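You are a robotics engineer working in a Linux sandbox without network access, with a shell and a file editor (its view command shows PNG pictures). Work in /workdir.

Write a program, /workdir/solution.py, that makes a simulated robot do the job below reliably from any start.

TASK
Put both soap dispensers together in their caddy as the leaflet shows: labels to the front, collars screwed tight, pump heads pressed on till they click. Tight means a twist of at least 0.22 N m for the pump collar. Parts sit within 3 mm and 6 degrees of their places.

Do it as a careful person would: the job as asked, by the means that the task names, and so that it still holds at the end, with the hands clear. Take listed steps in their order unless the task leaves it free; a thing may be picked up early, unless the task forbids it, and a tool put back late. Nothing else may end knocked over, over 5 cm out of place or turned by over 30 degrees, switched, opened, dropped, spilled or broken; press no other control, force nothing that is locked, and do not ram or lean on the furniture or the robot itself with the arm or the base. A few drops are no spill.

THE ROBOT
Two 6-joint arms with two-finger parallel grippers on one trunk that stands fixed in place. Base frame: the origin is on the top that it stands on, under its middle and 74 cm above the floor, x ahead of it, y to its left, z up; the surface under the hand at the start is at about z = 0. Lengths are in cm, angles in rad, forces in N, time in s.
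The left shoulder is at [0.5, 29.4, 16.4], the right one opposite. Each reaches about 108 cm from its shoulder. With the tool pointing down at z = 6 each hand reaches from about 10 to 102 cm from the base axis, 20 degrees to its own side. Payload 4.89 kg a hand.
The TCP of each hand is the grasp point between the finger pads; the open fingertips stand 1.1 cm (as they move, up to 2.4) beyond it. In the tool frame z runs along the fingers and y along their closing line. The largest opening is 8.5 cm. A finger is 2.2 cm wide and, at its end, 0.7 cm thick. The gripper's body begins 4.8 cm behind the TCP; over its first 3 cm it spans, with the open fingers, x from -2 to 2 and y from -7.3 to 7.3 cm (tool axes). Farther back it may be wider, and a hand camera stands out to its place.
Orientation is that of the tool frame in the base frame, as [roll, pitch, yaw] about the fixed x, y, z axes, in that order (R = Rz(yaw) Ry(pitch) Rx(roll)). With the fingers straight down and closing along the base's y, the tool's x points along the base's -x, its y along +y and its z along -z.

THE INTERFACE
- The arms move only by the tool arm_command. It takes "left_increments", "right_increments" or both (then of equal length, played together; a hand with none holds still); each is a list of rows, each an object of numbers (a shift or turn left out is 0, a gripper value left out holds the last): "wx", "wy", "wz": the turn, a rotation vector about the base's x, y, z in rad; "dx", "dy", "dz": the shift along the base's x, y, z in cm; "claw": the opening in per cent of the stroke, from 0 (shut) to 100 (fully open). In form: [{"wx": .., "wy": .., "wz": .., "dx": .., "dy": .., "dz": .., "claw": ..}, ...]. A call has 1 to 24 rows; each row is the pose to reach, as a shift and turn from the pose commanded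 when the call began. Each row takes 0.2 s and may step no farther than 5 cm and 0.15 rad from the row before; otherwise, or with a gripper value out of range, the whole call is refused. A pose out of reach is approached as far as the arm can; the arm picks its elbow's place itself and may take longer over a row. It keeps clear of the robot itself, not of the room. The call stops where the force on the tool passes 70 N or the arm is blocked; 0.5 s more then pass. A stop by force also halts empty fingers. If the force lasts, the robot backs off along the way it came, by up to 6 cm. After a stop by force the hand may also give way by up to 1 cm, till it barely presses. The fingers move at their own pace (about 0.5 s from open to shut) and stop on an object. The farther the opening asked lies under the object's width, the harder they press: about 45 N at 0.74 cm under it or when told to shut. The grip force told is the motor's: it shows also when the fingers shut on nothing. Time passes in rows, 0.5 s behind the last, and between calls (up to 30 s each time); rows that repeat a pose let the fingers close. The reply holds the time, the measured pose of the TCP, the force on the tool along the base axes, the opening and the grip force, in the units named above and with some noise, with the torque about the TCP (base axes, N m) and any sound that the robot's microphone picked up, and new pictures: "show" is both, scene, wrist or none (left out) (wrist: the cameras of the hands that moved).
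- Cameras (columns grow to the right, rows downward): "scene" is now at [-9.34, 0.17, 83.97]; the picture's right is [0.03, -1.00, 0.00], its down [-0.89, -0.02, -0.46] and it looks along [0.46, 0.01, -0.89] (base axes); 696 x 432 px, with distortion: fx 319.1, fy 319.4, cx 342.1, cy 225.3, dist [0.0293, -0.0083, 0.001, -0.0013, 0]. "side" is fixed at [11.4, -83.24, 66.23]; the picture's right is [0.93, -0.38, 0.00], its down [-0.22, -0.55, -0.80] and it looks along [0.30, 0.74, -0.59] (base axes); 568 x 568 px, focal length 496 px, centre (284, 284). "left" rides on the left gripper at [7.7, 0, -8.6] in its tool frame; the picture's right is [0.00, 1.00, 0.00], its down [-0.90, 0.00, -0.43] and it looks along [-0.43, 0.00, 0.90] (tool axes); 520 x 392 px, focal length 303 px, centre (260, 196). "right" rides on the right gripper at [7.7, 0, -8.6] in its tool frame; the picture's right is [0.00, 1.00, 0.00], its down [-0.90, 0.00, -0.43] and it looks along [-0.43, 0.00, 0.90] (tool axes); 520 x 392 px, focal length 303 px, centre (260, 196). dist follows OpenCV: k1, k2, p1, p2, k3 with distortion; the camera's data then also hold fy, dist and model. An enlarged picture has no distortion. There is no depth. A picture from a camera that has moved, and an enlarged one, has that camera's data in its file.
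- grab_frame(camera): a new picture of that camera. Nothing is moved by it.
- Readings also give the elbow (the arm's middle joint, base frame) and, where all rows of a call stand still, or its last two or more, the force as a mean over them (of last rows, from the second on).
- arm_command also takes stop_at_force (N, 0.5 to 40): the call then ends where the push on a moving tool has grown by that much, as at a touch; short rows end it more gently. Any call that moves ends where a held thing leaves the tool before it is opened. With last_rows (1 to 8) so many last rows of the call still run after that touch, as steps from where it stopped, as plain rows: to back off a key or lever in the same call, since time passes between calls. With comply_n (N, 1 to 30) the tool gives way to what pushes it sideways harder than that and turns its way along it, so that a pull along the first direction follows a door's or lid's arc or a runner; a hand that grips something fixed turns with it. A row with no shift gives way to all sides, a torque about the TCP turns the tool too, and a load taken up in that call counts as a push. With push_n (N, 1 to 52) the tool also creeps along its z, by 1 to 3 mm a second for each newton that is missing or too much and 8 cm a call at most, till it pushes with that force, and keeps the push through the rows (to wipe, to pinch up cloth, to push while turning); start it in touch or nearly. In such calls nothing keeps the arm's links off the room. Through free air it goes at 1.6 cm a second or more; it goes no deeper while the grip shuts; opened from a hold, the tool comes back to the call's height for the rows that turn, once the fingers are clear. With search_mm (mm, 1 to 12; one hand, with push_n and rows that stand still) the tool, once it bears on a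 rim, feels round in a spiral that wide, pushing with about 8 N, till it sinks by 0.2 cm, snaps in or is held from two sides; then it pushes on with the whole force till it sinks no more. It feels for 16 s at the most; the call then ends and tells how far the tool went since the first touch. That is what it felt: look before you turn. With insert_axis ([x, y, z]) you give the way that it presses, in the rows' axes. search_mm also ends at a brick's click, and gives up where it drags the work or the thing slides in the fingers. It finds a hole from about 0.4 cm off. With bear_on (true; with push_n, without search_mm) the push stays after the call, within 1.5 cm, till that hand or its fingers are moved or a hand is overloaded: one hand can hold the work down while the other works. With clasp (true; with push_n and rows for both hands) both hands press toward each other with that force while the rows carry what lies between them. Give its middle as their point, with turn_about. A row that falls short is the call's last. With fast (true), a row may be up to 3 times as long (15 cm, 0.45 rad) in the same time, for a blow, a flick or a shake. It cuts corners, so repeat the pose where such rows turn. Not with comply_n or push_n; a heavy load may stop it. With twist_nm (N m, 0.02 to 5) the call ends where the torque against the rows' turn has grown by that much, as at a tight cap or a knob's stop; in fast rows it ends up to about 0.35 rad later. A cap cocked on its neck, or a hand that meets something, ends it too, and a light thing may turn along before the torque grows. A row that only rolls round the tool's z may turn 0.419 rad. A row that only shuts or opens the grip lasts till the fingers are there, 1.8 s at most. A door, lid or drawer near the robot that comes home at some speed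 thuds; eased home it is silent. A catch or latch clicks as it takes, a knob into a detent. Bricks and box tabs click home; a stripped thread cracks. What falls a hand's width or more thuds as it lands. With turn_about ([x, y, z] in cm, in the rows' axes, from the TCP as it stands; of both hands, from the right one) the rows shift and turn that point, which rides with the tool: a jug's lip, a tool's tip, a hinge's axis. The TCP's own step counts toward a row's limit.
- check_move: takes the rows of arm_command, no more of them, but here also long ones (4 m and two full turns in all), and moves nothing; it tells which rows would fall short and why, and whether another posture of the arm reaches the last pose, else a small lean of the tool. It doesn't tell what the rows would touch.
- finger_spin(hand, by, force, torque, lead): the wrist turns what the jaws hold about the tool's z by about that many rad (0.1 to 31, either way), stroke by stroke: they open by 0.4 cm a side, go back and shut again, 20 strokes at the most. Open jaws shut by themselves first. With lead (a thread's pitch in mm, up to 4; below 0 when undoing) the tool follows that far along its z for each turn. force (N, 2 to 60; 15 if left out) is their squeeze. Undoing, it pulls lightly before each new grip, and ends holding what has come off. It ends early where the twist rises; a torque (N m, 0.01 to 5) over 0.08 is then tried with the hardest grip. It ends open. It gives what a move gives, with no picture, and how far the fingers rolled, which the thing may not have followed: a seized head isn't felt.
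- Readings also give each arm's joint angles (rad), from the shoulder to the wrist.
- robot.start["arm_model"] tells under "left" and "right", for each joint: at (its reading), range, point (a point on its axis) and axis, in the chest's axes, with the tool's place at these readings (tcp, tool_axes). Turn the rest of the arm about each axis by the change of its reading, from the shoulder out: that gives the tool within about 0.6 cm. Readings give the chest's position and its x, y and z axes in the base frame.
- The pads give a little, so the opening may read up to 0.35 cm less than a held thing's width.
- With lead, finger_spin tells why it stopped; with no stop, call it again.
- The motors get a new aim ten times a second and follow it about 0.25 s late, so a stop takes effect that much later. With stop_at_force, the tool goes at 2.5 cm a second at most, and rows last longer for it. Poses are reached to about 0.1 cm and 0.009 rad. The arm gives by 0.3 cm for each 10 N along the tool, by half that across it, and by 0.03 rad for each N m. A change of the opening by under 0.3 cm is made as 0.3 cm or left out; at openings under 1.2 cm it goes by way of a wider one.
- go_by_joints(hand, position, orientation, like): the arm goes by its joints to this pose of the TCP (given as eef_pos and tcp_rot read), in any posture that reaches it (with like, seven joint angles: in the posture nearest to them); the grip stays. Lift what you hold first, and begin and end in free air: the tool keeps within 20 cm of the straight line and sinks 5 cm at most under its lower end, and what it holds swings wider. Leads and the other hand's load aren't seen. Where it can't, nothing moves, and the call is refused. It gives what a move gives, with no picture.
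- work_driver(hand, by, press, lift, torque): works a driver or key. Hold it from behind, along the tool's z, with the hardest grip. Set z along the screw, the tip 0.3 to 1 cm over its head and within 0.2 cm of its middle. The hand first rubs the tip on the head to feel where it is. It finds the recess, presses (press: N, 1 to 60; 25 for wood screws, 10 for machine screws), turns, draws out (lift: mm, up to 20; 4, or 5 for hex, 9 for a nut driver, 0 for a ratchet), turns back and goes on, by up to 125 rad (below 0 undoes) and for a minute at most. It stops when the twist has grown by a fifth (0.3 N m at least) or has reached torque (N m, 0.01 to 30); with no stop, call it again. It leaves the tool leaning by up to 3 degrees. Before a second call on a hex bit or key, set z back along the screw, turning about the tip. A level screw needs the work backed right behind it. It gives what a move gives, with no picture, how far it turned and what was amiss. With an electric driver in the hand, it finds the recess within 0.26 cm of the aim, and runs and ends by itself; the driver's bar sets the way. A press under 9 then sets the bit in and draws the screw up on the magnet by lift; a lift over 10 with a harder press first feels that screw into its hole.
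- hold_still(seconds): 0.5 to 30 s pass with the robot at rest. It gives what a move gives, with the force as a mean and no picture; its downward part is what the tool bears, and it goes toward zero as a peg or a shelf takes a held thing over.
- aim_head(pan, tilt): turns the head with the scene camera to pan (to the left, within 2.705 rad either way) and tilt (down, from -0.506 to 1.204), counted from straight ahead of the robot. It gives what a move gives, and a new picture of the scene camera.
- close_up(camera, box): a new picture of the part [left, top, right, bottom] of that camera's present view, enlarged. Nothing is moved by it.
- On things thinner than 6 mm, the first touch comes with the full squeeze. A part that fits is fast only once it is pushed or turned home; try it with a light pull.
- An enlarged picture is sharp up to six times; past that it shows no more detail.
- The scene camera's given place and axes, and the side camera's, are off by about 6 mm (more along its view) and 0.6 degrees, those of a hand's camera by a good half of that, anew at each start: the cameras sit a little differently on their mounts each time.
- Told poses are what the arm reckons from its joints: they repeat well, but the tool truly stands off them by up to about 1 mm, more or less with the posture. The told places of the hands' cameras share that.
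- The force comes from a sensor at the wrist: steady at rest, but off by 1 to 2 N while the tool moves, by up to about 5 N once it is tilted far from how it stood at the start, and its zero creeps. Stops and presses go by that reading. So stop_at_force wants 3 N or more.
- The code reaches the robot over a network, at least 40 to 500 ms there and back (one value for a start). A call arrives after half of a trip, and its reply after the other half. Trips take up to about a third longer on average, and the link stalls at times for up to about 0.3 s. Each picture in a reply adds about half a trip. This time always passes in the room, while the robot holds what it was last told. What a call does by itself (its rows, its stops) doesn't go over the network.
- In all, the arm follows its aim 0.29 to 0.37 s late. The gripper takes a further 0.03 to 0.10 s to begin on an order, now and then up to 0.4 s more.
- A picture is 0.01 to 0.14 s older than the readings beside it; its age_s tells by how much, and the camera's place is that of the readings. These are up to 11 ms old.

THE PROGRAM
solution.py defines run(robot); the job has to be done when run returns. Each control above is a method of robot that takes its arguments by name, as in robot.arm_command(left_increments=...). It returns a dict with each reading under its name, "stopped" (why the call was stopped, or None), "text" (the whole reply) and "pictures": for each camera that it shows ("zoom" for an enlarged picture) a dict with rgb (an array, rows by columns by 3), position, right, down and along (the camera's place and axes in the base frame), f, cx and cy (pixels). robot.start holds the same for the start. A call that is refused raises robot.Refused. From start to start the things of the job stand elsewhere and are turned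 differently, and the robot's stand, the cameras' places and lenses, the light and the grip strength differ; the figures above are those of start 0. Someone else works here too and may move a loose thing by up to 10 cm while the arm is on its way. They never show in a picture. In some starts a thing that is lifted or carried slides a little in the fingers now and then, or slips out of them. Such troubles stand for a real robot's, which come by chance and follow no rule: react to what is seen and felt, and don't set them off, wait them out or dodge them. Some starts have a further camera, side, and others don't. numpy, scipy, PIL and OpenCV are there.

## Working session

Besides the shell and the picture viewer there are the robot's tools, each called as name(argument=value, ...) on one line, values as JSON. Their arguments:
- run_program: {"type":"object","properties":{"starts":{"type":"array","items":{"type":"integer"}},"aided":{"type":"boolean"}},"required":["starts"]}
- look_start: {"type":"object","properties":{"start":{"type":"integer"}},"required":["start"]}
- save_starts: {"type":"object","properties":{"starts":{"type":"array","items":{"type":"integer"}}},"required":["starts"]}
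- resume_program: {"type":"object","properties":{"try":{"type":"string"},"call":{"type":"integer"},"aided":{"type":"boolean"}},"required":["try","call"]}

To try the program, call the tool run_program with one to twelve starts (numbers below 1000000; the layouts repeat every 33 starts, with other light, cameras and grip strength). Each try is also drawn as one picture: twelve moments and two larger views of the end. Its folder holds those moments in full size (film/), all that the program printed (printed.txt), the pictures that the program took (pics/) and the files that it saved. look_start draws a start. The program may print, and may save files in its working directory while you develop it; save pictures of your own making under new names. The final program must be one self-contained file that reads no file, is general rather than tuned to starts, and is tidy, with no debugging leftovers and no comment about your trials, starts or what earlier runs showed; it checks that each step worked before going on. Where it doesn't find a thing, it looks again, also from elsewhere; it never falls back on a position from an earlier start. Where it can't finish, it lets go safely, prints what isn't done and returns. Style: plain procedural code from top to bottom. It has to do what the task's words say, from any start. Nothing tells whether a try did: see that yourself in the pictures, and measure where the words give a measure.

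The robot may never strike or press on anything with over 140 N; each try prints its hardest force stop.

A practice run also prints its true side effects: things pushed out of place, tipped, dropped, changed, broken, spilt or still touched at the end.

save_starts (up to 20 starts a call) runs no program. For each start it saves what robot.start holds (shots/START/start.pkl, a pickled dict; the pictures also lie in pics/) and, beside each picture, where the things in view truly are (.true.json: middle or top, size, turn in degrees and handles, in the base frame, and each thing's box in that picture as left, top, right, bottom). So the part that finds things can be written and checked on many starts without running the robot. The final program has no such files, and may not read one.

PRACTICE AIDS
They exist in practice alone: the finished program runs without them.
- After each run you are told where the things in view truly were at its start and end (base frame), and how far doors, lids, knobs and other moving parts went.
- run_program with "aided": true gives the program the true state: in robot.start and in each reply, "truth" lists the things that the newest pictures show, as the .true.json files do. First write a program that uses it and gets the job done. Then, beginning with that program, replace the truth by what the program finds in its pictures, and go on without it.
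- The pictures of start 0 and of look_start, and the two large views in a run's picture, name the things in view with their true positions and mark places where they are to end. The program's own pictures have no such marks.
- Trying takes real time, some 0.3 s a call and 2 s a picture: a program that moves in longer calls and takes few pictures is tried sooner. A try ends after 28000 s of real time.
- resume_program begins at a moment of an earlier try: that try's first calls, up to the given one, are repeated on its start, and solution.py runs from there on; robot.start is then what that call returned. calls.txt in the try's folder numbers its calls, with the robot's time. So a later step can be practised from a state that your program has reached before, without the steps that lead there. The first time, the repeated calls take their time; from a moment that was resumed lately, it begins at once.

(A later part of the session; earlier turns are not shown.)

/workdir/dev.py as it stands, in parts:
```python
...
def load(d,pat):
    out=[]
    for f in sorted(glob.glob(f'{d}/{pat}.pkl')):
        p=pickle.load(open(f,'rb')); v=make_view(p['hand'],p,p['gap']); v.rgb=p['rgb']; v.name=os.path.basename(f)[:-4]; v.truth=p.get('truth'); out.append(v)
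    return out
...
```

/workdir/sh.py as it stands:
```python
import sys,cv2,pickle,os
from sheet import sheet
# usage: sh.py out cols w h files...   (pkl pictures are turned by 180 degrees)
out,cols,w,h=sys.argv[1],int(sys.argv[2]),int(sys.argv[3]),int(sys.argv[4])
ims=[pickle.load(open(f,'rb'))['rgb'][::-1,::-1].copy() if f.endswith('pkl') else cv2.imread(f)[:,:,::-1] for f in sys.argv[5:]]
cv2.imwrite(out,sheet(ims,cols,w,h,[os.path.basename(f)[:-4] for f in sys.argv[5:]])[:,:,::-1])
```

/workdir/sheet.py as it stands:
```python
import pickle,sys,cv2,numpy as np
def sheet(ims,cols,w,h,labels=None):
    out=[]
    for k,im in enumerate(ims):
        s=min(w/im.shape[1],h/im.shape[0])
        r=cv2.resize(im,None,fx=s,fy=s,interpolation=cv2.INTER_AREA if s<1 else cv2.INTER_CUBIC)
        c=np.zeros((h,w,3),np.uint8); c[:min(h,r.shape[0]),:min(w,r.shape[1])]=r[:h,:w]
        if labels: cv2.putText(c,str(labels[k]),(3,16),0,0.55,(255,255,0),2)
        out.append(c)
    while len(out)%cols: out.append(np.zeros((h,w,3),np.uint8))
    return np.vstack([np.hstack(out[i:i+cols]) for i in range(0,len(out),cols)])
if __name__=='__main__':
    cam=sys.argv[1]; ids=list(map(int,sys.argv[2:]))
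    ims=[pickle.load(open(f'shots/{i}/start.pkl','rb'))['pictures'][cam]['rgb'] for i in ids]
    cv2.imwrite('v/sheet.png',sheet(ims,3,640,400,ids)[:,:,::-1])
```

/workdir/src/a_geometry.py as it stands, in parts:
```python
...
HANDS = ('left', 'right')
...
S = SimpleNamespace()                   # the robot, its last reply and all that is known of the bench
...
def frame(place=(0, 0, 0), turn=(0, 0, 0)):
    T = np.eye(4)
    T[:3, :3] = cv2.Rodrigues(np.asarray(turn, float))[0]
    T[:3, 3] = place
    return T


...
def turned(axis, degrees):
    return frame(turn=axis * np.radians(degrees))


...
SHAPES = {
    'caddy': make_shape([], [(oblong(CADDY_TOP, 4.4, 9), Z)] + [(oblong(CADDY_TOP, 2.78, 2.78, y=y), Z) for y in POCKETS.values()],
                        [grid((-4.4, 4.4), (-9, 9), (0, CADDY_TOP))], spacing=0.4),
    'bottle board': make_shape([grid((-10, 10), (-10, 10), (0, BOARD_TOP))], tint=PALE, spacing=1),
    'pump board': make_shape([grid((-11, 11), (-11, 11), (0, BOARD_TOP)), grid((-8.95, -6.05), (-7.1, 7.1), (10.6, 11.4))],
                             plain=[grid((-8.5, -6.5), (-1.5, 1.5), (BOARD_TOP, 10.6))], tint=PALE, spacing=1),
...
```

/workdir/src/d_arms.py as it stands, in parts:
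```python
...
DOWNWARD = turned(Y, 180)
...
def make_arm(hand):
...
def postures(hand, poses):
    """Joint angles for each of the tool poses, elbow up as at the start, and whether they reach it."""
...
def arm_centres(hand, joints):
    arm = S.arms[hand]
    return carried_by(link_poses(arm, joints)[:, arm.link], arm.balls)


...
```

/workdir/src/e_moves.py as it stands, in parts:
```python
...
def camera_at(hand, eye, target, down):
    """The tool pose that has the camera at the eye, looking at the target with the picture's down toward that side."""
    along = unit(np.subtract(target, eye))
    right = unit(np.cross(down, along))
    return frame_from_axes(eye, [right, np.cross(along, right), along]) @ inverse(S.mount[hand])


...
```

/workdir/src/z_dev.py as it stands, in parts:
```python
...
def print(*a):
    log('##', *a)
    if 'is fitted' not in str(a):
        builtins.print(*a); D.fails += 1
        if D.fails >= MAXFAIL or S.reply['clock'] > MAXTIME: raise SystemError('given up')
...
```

run_program(starts=[7,10,12,14], aided=true)

```text
start 7: the program ran to its end; ended at 216 s after 85 calls; force stops 0; side effects: none; picture: runs/017_start7/film.png
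truly, at the start (base frame, cm): soap caddy middle [36.3, 10.5, 1.8], turned -74.0 degrees; hand soap bottle middle [22.8, 16.1, 5.7], turned 125.0 degrees; neck seal middle [39.9, 36.3, 1.4], turned -15.0 degrees; pump insert middle [43.5, -10.5, 8.1], turned -90.0 degrees; stem sleeve middle [22.1, -7.1, 0.6], turned -106.0 degrees; dish soap bottle middle [42.9, 46.1, 5.7], turned 137.0 degrees; neck seal middle [20.2, 25.8, 0.4], turned 103.0 degrees; pump insert middle [43.5, -19.5, 8.1], turned -90.0 degrees; stem sleeve middle [23.0, 5.9, 0.6], turned -84.0 degrees; pump collar middle [28.0, -7.0, 2.0], turned -90.0 degrees; pump head middle [35.0, -11.6, 2.1], turned 98.0 degrees; pump collar middle [28.0, -23.0, 2.0], turned -90.0 degrees; pump head middle [34.6, -19.5, 2.1], turned -90.0 degrees; leaflet middle [58.1, 10.6, 13.3], turned -89.0 degrees; pump board middle [36.0, -15.0, 5.7], turned -90.0 degrees; napkin middle [37.2, -43.3, 2.7], its own corners [[41.1, -43.1, 0.6], [45.0, -49.4, 2.5], [28.7, -56.2, 0.7], [29.4, -31.4, 4.4]], 36% lying open
truly, at the end (base frame, cm): soap caddy middle [36.3, 10.5, 1.8], turned -74.0 degrees; hand soap bottle middle [34.9, 15.0, 6.5], turned -74.0 degrees; neck seal middle [39.9, 36.3, 1.4], turned -15.0 degrees; pump insert middle [43.5, -10.5, 8.1], turned -90.0 degrees; stem sleeve middle [22.1, -7.1, 0.6], turned -106.0 degrees; dish soap bottle middle [37.5, 6.0, 6.5], turned -74.0 degrees; neck seal middle [20.2, 25.8, 0.4], turned 103.0 degrees; pump insert middle [43.5, -19.5, 8.1], turned -90.0 degrees; stem sleeve middle [23.0, 5.9, 0.6], turned -84.0 degrees; pump collar middle [28.0, -7.0, 2.0], turned -90.0 degrees; pump head middle [35.0, -11.6, 2.1], turned 98.0 degrees; pump collar middle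 [28.0, -23.0, 2.0], turned -90.0 degrees; pump head middle [34.6, -19.5, 2.1], turned -90.0 degrees; napkin middle [37.2, -43.3, 2.7], its own corners [[41.1, -43.1, 0.6], [45.0, -49.4, 2.5], [28.7, -56.2, 0.7], [29.4, -31.4, 4.4]], 36% lying open; linen basket middle [37.0, -45.5, 3.3], turned -90.0 degrees; bottle board middle [35.3, 32.6, 0.7], turned -92.0 degrees
215 s: no clear way to the seal was found
215 s: no clear way to the seal was found
215 s: no clear way to the seal was found
215 s: no clear way to the seal was found

start 10: the program ran to its end; ended at 479 s after 218 calls; force stops 0; side effects: soap pump0 is still touched; picture: runs/017_start10/film.png
truly, at the start (base frame, cm): soap caddy middle [28.5, -4.4, 1.8], turned -79.0 degrees; hand soap bottle middle [15.4, 17.7, 5.7], turned -144.0 degrees; neck seal middle [29.1, 22.4, 1.4], turned -69.0 degrees; pump insert middle [38.5, -25.5, 8.1], turned -90.0 degrees; stem sleeve middle [39.5, -15.0, 0.6], turned 7.0 degrees; dish soap bottle middle [32.2, 14.3, 6.7], turned -120.0 degrees; neck seal middle [26.0, 37.9, 0.4], turned -98.0 degrees; pump insert middle [38.5, -34.5, 8.1], turned -90.0 degrees; stem sleeve middle [15.8, -13.2, 0.6], turned 83.0 degrees; pump collar middle [22.3, -20.5, 2.0], turned -100.0 degrees; pump head middle [29.7, -25.5, 2.1], turned -90.0 degrees; pump collar middle [23.0, -38.0, 2.0], turned -90.0 degrees; pump head middle [29.7, -34.5, 2.1], turned -90.0 degrees; leaflet middle [53.7, -7.4, 13.3], turned -92.0 degrees; pump board middle [31.0, -30.0, 5.7], turned -90.0 degrees; napkin middle [32.3, -58.3, 2.7], its own corners [[36.1, -58.1, 0.6], [40.0, -64.4, 2.5], [23.7, -71.2, 0.7], [24.4, -46.4, 4.4]], 36% lying open
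truly, at the end (base frame, cm): soap caddy middle [28.5, -4.4, 1.8], turned -79.0 degrees; hand soap bottle middle [27.5, 0.1, 6.5], turned -79.0 degrees; neck seal middle [29.4, -8.9, 11.9], turned -101.0 degrees; pump insert middle [41.9, -48.0, 35.8], turned -123.0 degrees; stem sleeve middle [39.5, -15.0, 0.6], turned 7.0 degrees; dish soap bottle middle [29.4, -8.8, 6.5], turned -78.0 degrees; neck seal middle [27.5, 0.1, 11.9], turned -163.0 degrees; pump insert middle [29.4, -8.9, 9.0], turned -46.0 degrees; stem sleeve middle [15.8, -13.2, 0.6], turned 83.0 degrees; pump collar middle [22.3, -20.5, 2.0], turned -100.0 degrees; pump head middle [29.7, -25.5, 2.1], turned -90.0 degrees; pump collar middle [23.0, -38.0, 2.0], turned -90.0 degrees; pump head middle [29.7, -34.5, 2.1], turned -90.0 degrees; leaflet middle [53.7, -7.4, 13.3], turned -92.0 degrees; bottle board middle [30.0, 19.0, 0.7], turned -90.0 degrees; napkin middle [32.3, -58.3, 2.7], its own corners [[36.1, -58.1, 0.6], [40.0, -64.4, 2.5], [23.7, -71.2, 0.7], [24.4, -46.4, 4.4]], 36% lying open
160 s: the left arm was held up on its way
339 s: the insert does not sit as it should
343 s: the insert is not where it was seen
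415 s: the insert does not go onto its seat
478 s: the insert does not go onto its seat

start 12: the program ran to its end; ended at 130 s after 58 calls; force stops 0; side effects: soap dishes is still touched; picture: runs/017_start12/film.png
truly, at the start (base frame, cm): soap caddy middle [33.9, 7.2, 1.8], turned -92.0 degrees; hand soap bottle middle [41.1, 39.2, 6.7], turned 3.0 degrees; neck seal middle [10.8, 25.2, 0.4], turned 116.0 degrees; pump insert middle [43.5, -10.5, 8.1], turned -90.0 degrees; stem sleeve middle [15.9, -6.5, 0.6], turned 48.0 degrees; dish soap bottle middle [19.3, 21.8, 5.7], turned -94.0 degrees; neck seal middle [39.8, 26.4, 1.4], turned -141.0 degrees; pump insert middle [43.5, -19.5, 8.1], turned -90.0 degrees; stem sleeve middle [26.0, 6.8, 0.6], turned 18.0 degrees; pump collar middle [28.0, -7.0, 2.0], turned -90.0 degrees; pump head middle [34.6, -10.5, 2.1], turned -90.0 degrees; pump collar middle [28.0, -23.0, 2.0], turned -90.0 degrees; pump head middle [34.6, -19.5, 2.1], turned -90.0 degrees; leaflet middle [59.8, 10.1, 13.3], turned -90.0 degrees; bottle board middle [35.0, 34.0, 0.7], turned -90.0 degrees; pump board middle [36.0, -15.0, 5.7], turned -90.0 degrees
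truly, at the end (base frame, cm): soap caddy middle [33.9, 7.2, 1.8], turned -92.0 degrees; hand soap bottle middle [41.1, 39.2, 6.7], turned 3.0 degrees; neck seal middle [10.8, 25.2, 0.4], turned 116.0 degrees; pump insert middle [43.5, -10.5, 8.1], turned -90.0 degrees; stem sleeve middle [15.9, -6.5, 0.6], turned 48.0 degrees; dish soap bottle middle [35.1, 2.0, 10.4], turned -92.0 degrees; neck seal middle [39.8, 26.4, 1.4], turned -141.0 degrees; pump insert middle [43.5, -19.5, 8.1], turned -90.0 degrees; stem sleeve middle [26.0, 6.8, 0.6], turned 18.0 degrees; pump collar middle [28.0, -7.0, 2.0], turned -90.0 degrees; pump head middle [34.6, -10.5, 2.1], turned -90.0 degrees; pump collar middle [28.0, -23.0, 2.0], turned -90.0 degrees; pump head middle [34.6, -19.5, 2.1], turned -90.0 degrees; pump board middle [36.0, -15.0, 5.7], turned -90.0 degrees; leaflet middle [59.8, 10.1, 13.3], turned -90.0 degrees; bottle board middle [35.0, 34.0, 0.7], turned -90.0 degrees
122 s: the left arm was held up
124 s: the left arm was held up on its way
128 s: the left arm was held up
130 s: the left arm was held up on its way

start 14: the program ran to its end; ended at 177 s after 75 calls; force stops 0; side effects: none; picture: runs/017_start14/film.png
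truly, at the start (base frame, cm): soap caddy middle [35.3, -0.7, 1.8], turned -88.0 degrees; hand soap bottle middle [27.5, 37.3, 5.7], turned -90.0 degrees; neck seal middle [35.2, 18.6, 1.4], turned -40.0 degrees; pump insert middle [42.0, -20.5, 8.1], turned -89.0 degrees; stem sleeve middle [44.0, 6.7, 0.6], turned 98.0 degrees; dish soap bottle middle [18.6, 11.2, 5.7], turned 38.0 degrees; neck seal middle [36.2, 29.9, 1.4], turned -154.0 degrees; pump insert middle [42.1, -29.5, 8.1], turned -89.0 degrees; stem sleeve middle [40.5, -34.1, 1.6], turned 20.0 degrees; pump collar middle [26.5, -17.1, 2.0], turned -89.0 degrees; pump head middle [33.1, -19.6, 2.1], turned 39.0 degrees; pump collar middle [26.6, -33.1, 2.0], turned -89.0 degrees; pump head middle [33.3, -29.6, 2.1], turned -89.0 degrees; pump board middle [34.6, -25.0, 5.7], turned -89.0 degrees; napkin middle [37.3, -53.3, 2.7], its own corners [[41.1, -53.1, 0.6], [45.0, -59.4, 2.5], [28.7, -66.2, 0.7], [29.4, -41.4, 4.4]], 36% lying open; leaflet middle [57.5, -1.3, 13.3], turned -90.0 degrees
truly, at the end (base frame, cm): soap caddy middle [35.1, -0.6, 1.8], turned -89.0 degrees; hand soap bottle middle [27.5, 37.3, 5.7], turned -90.0 degrees; neck seal middle [35.2, 18.6, 1.4], turned -40.0 degrees; pump insert middle [42.0, -20.5, 8.1], turned -89.0 degrees; stem sleeve middle [44.0, 6.7, 0.6], turned 98.0 degrees; dish soap bottle middle [35.1, -5.1, 6.5], turned -89.0 degrees; neck seal middle [36.2, 29.9, 1.4], turned -154.0 degrees; pump insert middle [42.1, -29.5, 8.1], turned -89.0 degrees; stem sleeve middle [40.5, -34.1, 1.6], turned 20.0 degrees; pump collar middle [26.5, -17.1, 2.0], turned -89.0 degrees; pump head middle [33.1, -19.6, 2.1], turned 39.0 degrees; pump collar middle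 [26.6, -33.1, 2.0], turned -89.0 degrees; pump head middle [33.3, -29.6, 2.1], turned -89.0 degrees; bottle board middle [35.0, 24.0, 0.7], turned -90.0 degrees; napkin middle [37.3, -53.3, 2.7], its own corners [[41.1, -53.1, 0.6], [45.0, -59.4, 2.5], [28.7, -66.2, 0.7], [29.4, -41.4, 4.4]], 36% lying open; linen basket middle [37.0, -55.5, 3.3], turned -90.0 degrees
171 s: the left arm was held up on its way
173 s: the left arm was held up on its way
175 s: the left arm was held up on its way
177 s: the left arm was held up on its way
```

```bash
cd /workdir; echo 7; tail -32 runs/017_start7/log.txt | cut -c1-220; echo 12; tail -24 runs/017_start12/log.txt | cut -c1-250; echo 14; tail -22 runs/017_start14/log.txt | cut -c1-250
```

```text
7
70 178s L set_gap<take_hold<grasp<fetch n1  p[42.84 46.19  7.56] tilt0 yaw47 gap5.40 g26 F[-2.   0.6  1.1]  
71 179s L glide<rise<fetch<install n2  p[42.78 46.18 12.56] tilt0 yaw47 gap5.40 g25 F[-0.9  1.3 -1.9]  
72 184s L travel<reach_one<put_on<install n20  p[46.06 24.68 27.08] tilt0 yaw-66 gap5.40 g26 F[-0.9  1.  -1.5]  
73 188s L travel<reach_one<put_on<install n16  p[37.99  4.13 18.12] tilt1 yaw-164 gap5.40 g25 F[-0.9  0.  -2.1]  
74 L close_up look<check_grip<put_on<install
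    grip [0.05 0.01 8.13] axis [ 0.    0.01 -1.  ] green bottle 0.46 at[38.08  4.06 10.  ] tilt0.3 yaw-164 err[ 0.08 -0.01 -0.06] truetilt1 dyaw0
75 L close_up look<sight_seat<put_on<install
    seat True [0.46, 0.49] caddy 0.51 at[36.22 10.49 -0.  ] tilt0.0 yaw-164 err[-0.08 -0.01 -0.  ] truetilt0 dyaw0
76 191s L glide<put_on<install n1  p[37.42  6.12 14.42] tilt0 yaw-164 gap5.40 g25 F[-1.2  0.5 -1.9]  
77 192s L glide<put_on<install n1  p[37.47  6.1  12.45] tilt0 yaw-164 gap5.40 g25 F[-1.   0.8 -1.6]  
78 197s L feel<put_on<install n20 {'stop_at_force': 5} p[37.38  6.13  9.58] tilt0 yaw-164 gap5.40 g25 F[ 0.8  1.  -1.6]  
79 199s L feel<put_on<install n6 {'stop_at_force': 5} p[37.43  6.    8.85] tilt0 yaw-164 gap5.40 g25 F[0.1 0.8 2.6]  
80 201s L set_gap<let_go<install n1  p[37.45  6.    8.85] tilt0 yaw-164 gap6.65 g0 F[-0.9 -0.1  0.1]  
81 203s L glide<rise<install n3  p[37.4   6.06 14.78] tilt0 yaw-164 gap6.65 g0 F[-1.1  1.1  0.2]  
82 208s L travel<reach_one<is_home<install n20  p[32.11  4.38 21.3 ] tilt0 yaw-39 gap8.51 g0 F[-0.1  0.4  0.1]  
83 210s L travel<reach_one<is_home<install n9  p[29.79  3.86 21.77] tilt0 yaw16 gap8.51 g0 F[ 0.1  0.4 -0.6]  
84 L close_up look<is_home<install
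    label True [4.84 0.   0.   0.  ] green bottle 0.44 at[37.4   6.05  0.8 ] tilt0.0 yaw-164 err[-0.11  0.05 -0.05] truetilt0 dyaw-0
    home True [-0.1  -0.01 -0.  ] green bottle 0.44 at[37.4   6.05  0.8 ] tilt0.0 yaw-164 err[-0.11  0.05 -0.05] truetilt0 dyaw-0
## 210 s: the bottle of the green bottle is fitted
===== install seal amber bottle call 84 cpu 36 real 338
    plan 44 right cost3.4 gap4.2 directTrue p[20.12 25.82  2.8 ] z[ 0. -0. -1.] y[-0.97 -0.26 -0.  ]
85 215s L park<travel<grasp<fetch n15  p[41.98 48.   42.  ] tilt0 yaw0 gap8.51 g0 F[-0.1  0.5 -0.5]  
## 215 s: no clear way to the seal was found
    plan 44 right cost2.9 gap4.2 directTrue p[20.12 25.82  2.8 ] z[ 0. -0. -1.] y[-0.97 -0.26 -0.  ]
## 215 s: no clear way to the seal was found
    plan 44 right cost2.9 gap4.2 directTrue p[20.12 25.82  2.8 ] z[ 0. -0. -1.] y[-0.97 -0.26 -0.  ]
## 215 s: no clear way to the seal was found
    plan 44 right cost2.9 gap4.2 directTrue p[20.12 25.82  2.8 ] z[ 0. -0. -1.] y[-0.97 -0.26 -0.  ]
## 215 s: no clear way to the seal was found
GIVEN UP
cpu 46
12
45 113s L feel<grasp<fetch<install n19 {'stop_at_force': 8} p[18.76 22.7   7.57] tilt0 yaw-6 gap7.45 g0 F[ 0.1 -0.6  0. ]  
46 114s L set_gap<take_hold<grasp<fetch n1  p[18.74 22.68  7.62] tilt0 yaw-5 gap5.40 g39 F[-1.9  1.3  3.1]  
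47 116s L glide<rise<fetch<install n3  p[18.69 22.74 12.54] tilt0 yaw-6 gap5.40 g39 F[ 0.3 -0.3 -2. ]  
48 119s L travel<reach_one<put_on<install n12  p[33.25  5.41 18.24] tilt0 yaw-2 gap5.40 g38 F[ 0.1  0.  -1.7]  
49 L close_up look<check_grip<put_on<install
    grip [0.76 0.01 5.32] axis [ 0.03 -0.01 -1.  ] green bottle 0.10 at[32.5   5.44 12.92] tilt1.7 yaw178 err[-1.57  0.02  2.27] truetilt0 dyaw0
50 L close_up look<sight_seat<put_on<install
    seat True [0.1, 0.49] caddy 0.53 at[33.25  7.97 -0.  ] tilt0.0 yaw178 err[-0.65  0.77 -0.  ] truetilt0 dyaw-0
51 121s L glide<put_on<install n2  p[33.93  3.38 11.52] tilt2 yaw-2 gap5.40 g39 F[-0.1 -0.1 -0.9]  
52 122s L glide<put_on<install n1  p[33.99  3.26 11.01] tilt1 yaw-2 gap5.40 g41 F[-8.5  4.4 35.2]  
## 122 s: the left arm was held up
53 124s L travel<reach_one<put_on<install n7  p[33.83  1.42 14.56] tilt2 yaw-2 gap5.40 g39 F[-0.2  0.9 -1.8]  
## 124 s: the left arm was held up on its way
54 126s L travel<reach_one<put_on<install n2  p[33.92  1.36 15.87] tilt2 yaw-2 gap5.40 g39 F[-0.2  0.6 -2.2]  
55 L close_up look<check_grip<put_on<install
    grip [ 1.64 -0.02  2.62] axis [-0.02 -0.01 -1.  ] green bottle 0.14 at[32.2   1.39 13.3 ] tilt2.7 yaw178 err[-2.03  0.08  4.85] truetilt0 dyaw-0
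56 L close_up look<sight_seat<put_on<install
    seat True [0.14, 0.5] caddy 0.53 at[33.26  8.   -0.  ] tilt0.0 yaw178 err[-0.64  0.8  -0.  ] truetilt0 dyaw-0
57 128s L glide<put_on<install n2  p[34.66  2.8  10.51] tilt2 yaw-2 gap5.40 g41 F[ -9.6 -15.3  34.9]  
## 128 s: the left arm was held up
58 130s L travel<reach_one<put_on<install n2  p[34.59  2.   11.63] tilt1 yaw-3 gap5.40 g39 F[-0.3  0.2 -2.1]  
## 130 s: the left arm was held up on its way
GIVEN UP
cpu 46
14
65 140s L feel<put_on<install n6 {'stop_at_force': 5} p[35.4  -5.25  8.84] tilt0 yaw-88 gap5.40 g20 F[ 0.8 -0.6 -2.4] STOP stopped in row 5 (left hand): touch 
66 L close_up look<check_grip<put_on<install
    grip [-0.01  0.15  7.58] axis [ 0.  0. -1.] green bottle 0.37 at[35.58 -5.26  1.26] tilt0.2 yaw-178 err[ 0.17 -0.04 -0.09] truetilt0 dyaw-0
67 158s L put_on<install n2 {'push_n': 9, 'search_mm': 3, 'insert_axis': [0, 0, -1]} p[35.05 -5.19  8.35] tilt1 yaw-89 gap5.40 g20 F[ 1.6 -1.9  6.1]  the left tool went since the first touch: [-0.35, 0.07, 0.01]
68 160s L set_gap<let_go<install n1  p[35.07 -5.2   8.34] tilt1 yaw-89 gap6.62 g0 F[ 0.1 -0.1 -0.7]  
69 162s L glide<rise<install n3  p[34.97 -5.12 14.05] tilt1 yaw-89 gap6.62 g0 F[-0.4  0.1 -1.2]  
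70 166s L travel<reach_one<is_home<install n16  p[27.53 -5.41 21.84] tilt1 yaw2 gap8.53 g0 F[ 1.   0.5 -1. ]  
71 L close_up look<is_home<install
    label True [3.62 0.   0.   0.  ] green bottle 0.48 at[35.51 -5.07  0.61] tilt1.1 yaw-179 err[ 0.3   0.06 -0.24] truetilt0 dyaw-0
    home True [-0.01  0.07 -0.19] green bottle 0.48 at[35.51 -5.07  0.61] tilt1.1 yaw-179 err[ 0.3   0.06 -0.24] truetilt0 dyaw-0
## 166 s: the bottle of the green bottle is fitted
===== install bottle amber bottle call 71 cpu 37 real 299
72 171s L travel<reach_one<inspect<grasp n17  p[38.57 45.72 22.39] tilt52 yaw-28 gap8.53 g0 F[-0.9 -0.1  0.7] STOP stopped in row 17 (left hand): the arm was blocked (forearm on something outside) the left forearm leant on something, up to 57 N | har
## 171 s: the left arm was held up on its way
73 173s L travel<reach_one<inspect<grasp n2  p[38.18 45.38 22.22] tilt53 yaw-29 gap8.53 g0 F[-0.4 -0.8  0.9] STOP stopped in row 2 (left hand): the arm was blocked (forearm on something outside) the left forearm leant on something, up to 42 N | harde
## 173 s: the left arm was held up on its way
74 175s L travel<reach_one<inspect<grasp n2  p[37.97 45.18 22.09] tilt53 yaw-29 gap8.53 g0 F[-0.5 -0.5  0.8] STOP stopped in row 2 (left hand): the arm was blocked (forearm on something outside) the left forearm leant on something, up to 47 N | harde
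## 175 s: the left arm was held up on its way
75 177s L travel<reach_one<inspect<grasp n2  p[37.85 44.97 22.02] tilt54 yaw-30 gap8.53 g0 F[-1.  -0.3  1.5] STOP stopped in row 2 (left hand): the arm was blocked (forearm on something outside) the left forearm leant on something, up to 50 N | harde
## 177 s: the left arm was held up on its way
GIVEN UP
cpu 38
```

```bash
cd /workdir && grep -h "blocked" runs/017_start1[04]/log.txt | head -3 | cut -c1-600; grep -A3 -B3 "held up" runs/017_start10/log.txt | cut -c1-300; echo; sed -n '1,45p' runs/017_start12/log.txt | grep -v "look<" | cut -c1-170; ls runs/017_start14/film
```

```text
62 160s L travel<reach_one<inspect<grasp n20  p[13.83 16.53 29.79] tilt0 yaw1 gap8.53 g0 F[ 0.2 -0.2  0.6] STOP stopped in row 20 (left hand): the arm was blocked (forearm on something outside) the left forearm leant on something, up to 137 N | hardest press of base, trunk or arm so far: 99 N | stops so far: 1
72 171s L travel<reach_one<inspect<grasp n17  p[38.57 45.72 22.39] tilt52 yaw-28 gap8.53 g0 F[-0.9 -0.1  0.7] STOP stopped in row 17 (left hand): the arm was blocked (forearm on something outside) the left forearm leant on something, up to 57 N | hardest press of base, trunk or arm so far: 35 N | stops so far: 1
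73 173s L travel<reach_one<inspect<grasp n2  p[38.18 45.38 22.22] tilt53 yaw-29 gap8.53 g0 F[-0.4 -0.8  0.9] STOP stopped in row 2 (left hand): the arm was blocked (forearm on something outside) the left forearm leant on something, up to 42 N | hardest press of base, trunk or arm so far: 38 N | stops so far: 2
## 154 s: the bottle of the green bottle is fitted
===== install bottle amber bottle call 61 cpu 34 real 253
62 160s L travel<reach_one<inspect<grasp n20  p[13.83 16.53 29.79] tilt0 yaw1 gap8.53 g0 F[ 0.2 -0.2  0.6] STOP stopped in row 20 (left hand): the arm was blocked (forearm on something outside) the left forearm leant on something, up to 137 N | hardest press of base, trunk or arm so far: 99 N | stop
## 160 s: the left arm was held up on its way
63 165s L travel<reach_one<inspect<grasp n14  p[15.45 24.24 26.87] tilt1 yaw-90 gap8.53 g0 F[-0.5  0.4  0.2]  the left forearm leant on something, up to 61 N | hardest press of base, trunk or arm so far: 99 N | stops so far: 1
64 L close_up look<inspect<grasp<fetch
65 168s L travel<reach_one<inspect<grasp n8  p[29.63 14.61 22.49] tilt46 yaw-107 gap8.53 g0 F[0.  0.8 2.3]  hardest press of base, trunk or arm so far: 99 N | stops so far: 1

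===== survey call 0 cpu 0 real 0
1 3s R park<travel<overview<survey n10  p[ 41.93 -48.    42.01] tilt0 yaw0 gap8.53 g0 F[ 0.   0.3 -0.3]  
2 5s L travel<overview<survey n8  p[48.13 26.61 35.56] tilt46 yaw19 gap8.53 g0 F[-0.5 -2.9  2.3]  
4 8s L travel<overview<survey n6  p[32.74 18.54 35.19] tilt37 yaw11 gap8.53 g0 F[-0.1 -1.8  1.8]  
6 10s L travel<overview<survey n5  p[40.63  4.45 34.93] tilt28 yaw1 gap8.53 g0 F[-0.5 -1.5  0.7]  
8 14s L travel<calibrate<survey n5  p[33.56  8.03 31.98] tilt0 yaw0 gap8.53 g0 F[-0.1  0.3  0.1]  
10 16s L travel<calibrate<survey n4  p[33.48 -1.12 26.03] tilt0 yaw-0 gap8.53 g0 F[-0.6  1.1 -0.3]  
12 18s L travel<calibrate<survey n4  p[33.45  8.04 21.97] tilt0 yaw-0 gap8.53 g0 F[-0.2  0.7  0. ]  
14 22s L travel<calibrate<survey n14  p[33.49  7.97 22.02] tilt0 yaw90 gap8.53 g0 F[0.1 0.4 0.4]  
16 27s L travel<calibrate<survey n20  p[33.47  7.96 21.99] tilt0 yaw-49 gap8.53 g0 F[-0.1  0.3  0.2]  
17 30s L travel<calibrate<survey n7  p[33.55  8.   22.01] tilt0 yaw-90 gap8.53 g0 F[0.2 0.1 0.3]  
19 34s L park<travel<overview<survey n14  p[54.02 27.97 45.99] tilt0 yaw-0 gap8.53 g0 F[ 0.5  0.1 -0.2]  
20 37s R travel<overview<survey n11  p[ 35.23 -11.97  34.92] tilt25 yaw0 gap8.53 g0 F[ 0.2 -0.3  0.9]  
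22 39s R travel<overview<survey n6  p[ 44.55 -26.94  34.74] tilt29 yaw-0 gap8.53 g0 F[ 0.  -0.3  1.2]  
24 42s R travel<overview<survey n6  p[ 45.25 -43.97  34.89] tilt25 yaw0 gap8.53 g0 F[0.  0.3 0.8]  
26 46s R travel<calibrate<survey n15  p[33.4   8.05 31.99] tilt0 yaw0 gap8.53 g0 F[-0.1  0.3  0.2]  
28 48s R travel<calibrate<survey n4  p[33.33 -0.98 26.05] tilt0 yaw0 gap8.53 g0 F[ 0.1 -0.1  0.3]  
30 50s R travel<calibrate<survey n4  p[33.33  8.05 21.96] tilt0 yaw0 gap8.53 g0 F[-0.4 -0.1  0.1]  
32 55s R travel<calibrate<survey n14  p[33.44  7.97 22.02] tilt0 yaw90 gap8.53 g0 F[-0.1  0.   0.1]  
34 60s R travel<calibrate<survey n20  p[33.3   8.03 21.96] tilt0 yaw-49 gap8.53 g0 F[-0.4  0.1  0. ]  
35 62s R travel<calibrate<survey n7  p[33.39  8.01 22.03] tilt0 yaw-90 gap8.53 g0 F[ 0.1  0.2 -0.1]  
     caddy 0.53 at[33.28  8.02 -0.  ] tilt0.0 yaw178 err[-0.62  0.82 -0.  ] truetilt0 dyaw0
     pump board 0.49 at[ 36.03 -14.97  -0.  ] tilt0.0 yaw180 err[ 0.03  0.03 -0.  ] truetilt0 dyaw-0
     bottle board 0.44 at[34.44 34.85  0.  ] tilt0.0 yaw180 err[-0.56  0.85 -0.2 ] truetilt0 dyaw-0
     leaflet 0.34 at[59.81  9.94 -0.  ] tilt0.0 yaw-179 err[ 0.01 -0.16 -0.05] truetilt0 dyaw1
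     basket 0.28 at[ 37.   -45.08  -0.  ] tilt0.0 yaw180
     green bottle 0.32 at[18.76 22.69  0.82] tilt1.7 yaw86 err[-0.46  0.74  0.77] truetilt0 dyaw-90
     amber bottle 0.35 at[40.72 39.94  1.7 ] tilt1.1 yaw1 err[-0.48  0.72  0.65] truetilt0 dyaw88
     insert 0.37 at[ 43.51 -19.55   1.4 ] tilt0.0 yaw180 err[ 0.01 -0.05  0.  ] truetilt0 dyaw-0
00_0s.png
01_12s.png
02_19s.png
03_34s.png
04_49s.png
05_88s.png
06_96s.png
07_109s.png
08_126s.png
09_140s.png
10_158s.png
11_177s.png
```

View /workdir/runs/017_start14/film.png

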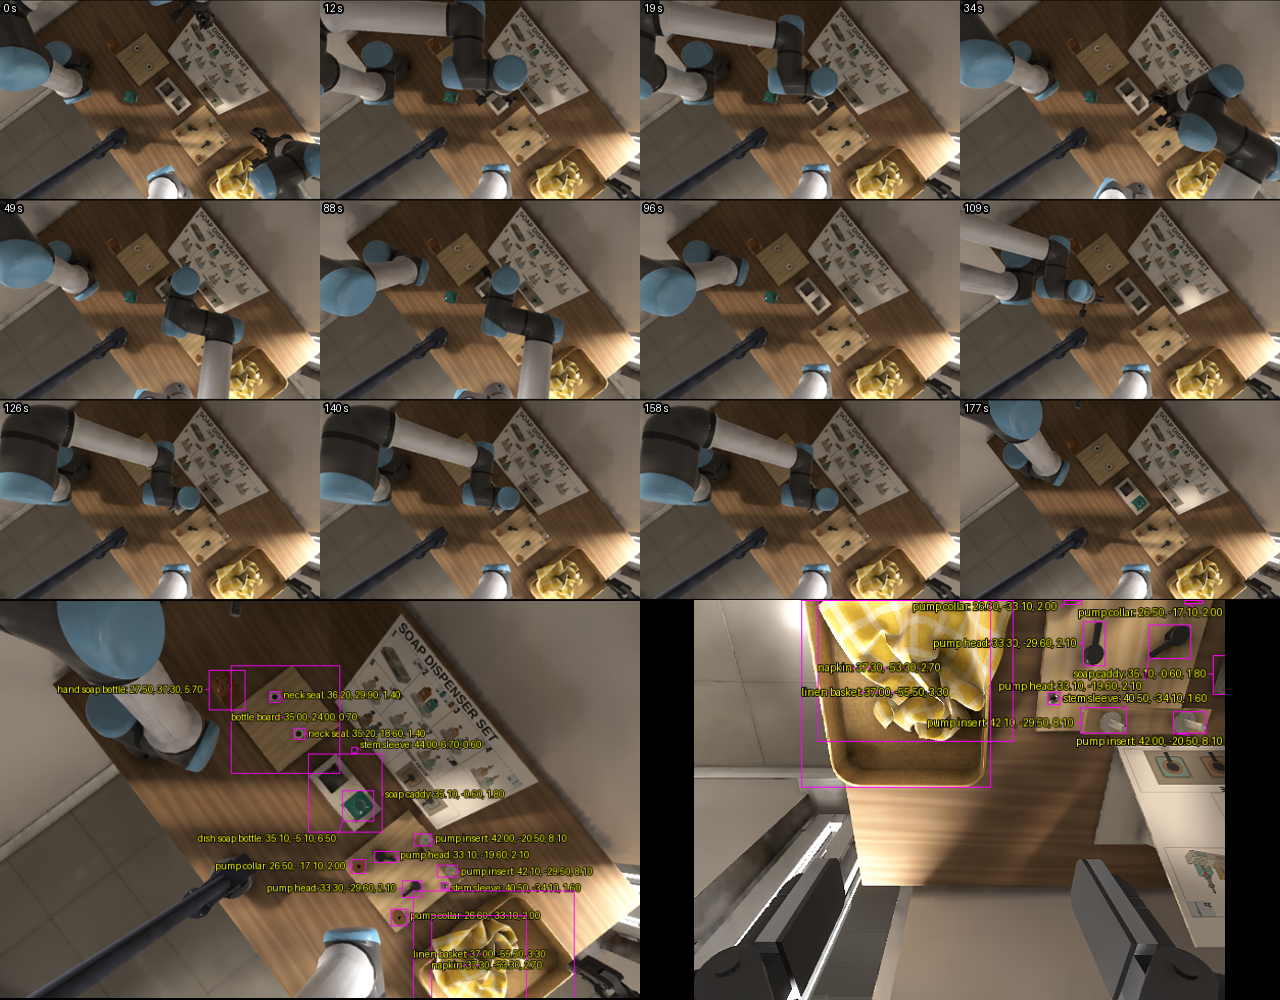

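```bash
cd /workdir && cat >> dev.py <<'E'

def stload(f):
    saved=pickle.load(open(f,'rb')); start=saved.pop('start'); last=saved.pop('last',None); vars(S).update(saved); S.robot=SimpleNamespace(start=start); S.reply=last; S.views=[]
    for t in S.things+S.spares: t.shape=SHAPES[t.kind]
    S.arms={h:make_arm(h) for h in HANDS}
E
cat > /tmp/q6.py <<'E'
import sys; sys.path.insert(0,'/workdir')
from dev import *
stload('/workdir/runs/017_start10/st/0061.pkl')
arm=S.arms['left']; print(arm.points, arm.at)
def rep(T):
    q,ok=postures('left',T[None]); c=arm_centres('left',q)[0]; print('q',q[0],ok)
    for l in range(5):
        b=c[arm.link==l]; print(' link',l,b[0].round(1),b[-1].round(1),'r',arm.balls[arm.link==l][0,3])
rep(frame((13.83,16.53,29.79))@DOWNWARD)
rep(frame((15.45,24.24,26.87))@turned(Z,-90)@DOWNWARD)
stload('/workdir/runs/017_start14/st/0071.pkl'); arm=S.arms['left']
mid=np.array([27.5,37.3,5.65])
for hd in (30,60):
  way=turned(Z,hd)[:3,:3]@turned(Y,40)[:3,2]
  for down in (X,Y,-Y,-X):
    T=camera_at('left',mid+33*way,mid,down)
    if np.linalg.norm(T[:3,3]-(38.57,45.72,22.39))<4: print(T[:3,3]); rep(T)
E
OPENBLAS_NUM_THREADS=1 python /tmp/q6.py; ls shots | tr '\n' ' '; ls shots/10 shots/10/pics; python sh.py v/a.png 2 900 560 runs/017_start10/film/0[34]* shots/10/pics/*side*.png shots/14/pics/*scene*.png
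```

```text
[[ 5.973 42.002 16.42 ]
 [ 1.688 28.881 16.42 ]
 [21.446 36.219 55.59 ]
 [58.55  24.103 51.98 ]
 [54.605 12.022 51.98 ]
 [64.116  8.916 41.98 ]] [0.316 0.399 1.264 1.664 1.57  0.317]
q [ 0.745 -0.657  2.128  1.471  1.571  0.745] [ True]
 link 0 [ 3.3 39.1 16.4] [-4.7 30.4 16.4] r 6.3
 link 1 [-3.4 31.9 16.4] [-23.1  48.8  50.1] r 5.5
 link 2 [-13.6  59.1  50.1] [15.1 32.6 54. ] r 4.3
 link 3 [16.4 34.1 54. ] [ 6.5 23.3 54. ] r 4.6
 link 4 [ 6.5 23.3 54. ] [13.8 16.5 44. ] r 5.0
q [ 0.353 -0.9    2.259  1.359  1.571 -1.218] [ True]
 link 0 [ 4.6 38.2 16.4] [ 0.5 27.2 16.4] r 6.3
 link 1 [ 1.2 29.  16.4] [-30.3  39.7  42.8] r 5.5
 link 2 [-25.5  52.9  42.8] [10.5 39.6 51.1] r 4.3
 link 3 [11.1 41.5 51.1] [ 6.1 27.7 51.1] r 4.6
 link 4 [ 6.1 27.7 51.1] [15.5 24.2 41.1] r 5.0
[39.208 47.398 21.584]
q [-0.752  0.111  1.851  1.029  1.347  0.968] [ True]
 link 0 [ 8.7 39.1 16.4] [16.8 30.5 16.4] r 6.3
 link 1 [15.4 31.9 16.4] [19.5 34.5 58.6] r 5.5
 link 2 [ 9.9 44.7 58.6] [36.4 69.5 43.7] r 4.3
 link 3 [35.  70.9 43.7] [45.  60.2 43.7] r 4.6
 link 4 [45.  60.2 43.7] [45.2 57.3 29.8] r 5.0
[37.064 45.148 24.085]
q [-0.717 -0.328  2.073  1.369  1.377  2.358] [ True]
 link 0 [ 8.6 39.  16.4] [16.4 30.1 16.4] r 6.3
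 link 1 [15.1 31.6 16.4] [ 5.3 21.9 56.6] r 5.5
 link 2 [-3.9 32.5 56.6] [25.2 57.9 49.8] r 4.3
 link 3 [23.9 59.4 49.8] [33.6 48.3 49.9] r 4.6
 link 4 [33.6 48.3 49.9] [39.1 50.6 37. ] r 5.0
[37.598 48.839 21.706]
q [-0.602  0.174  1.773  0.995  1.618 -0.84 ] [ True]
 link 0 [ 8.3 38.7 16.4] [14.9 29.  16.4] r 6.3
 link 1 [13.8 30.6 16.4] [20.4 34.  58.3] r 5.5
 link 2 [12.5 45.6 58.3] [42.5 66.2 43.9] r 4.3
 link 3 [41.4 67.9 43.9] [49.7 55.8 43.9] r 4.6
 link 4 [49.7 55.8 43.9] [47.5 54.8 29.9] r 5.0
0 1 10 11 12 13 14 15 16 17 18 19 2 20 21 22 23 24 25 26 27 28 29 3 30 31 32 33 34 35 36 37 38 39 4 5 6 7 8 9 shots/10:
pics
start.pkl

shots/10/pics:
000_left.json
000_left.png
000_left.true.json
000_right.json
000_right.png
000_right.true.json
000_scene.json
000_scene.png
000_scene.true.json
000_side.json
000_side.png
000_side.true.json
```

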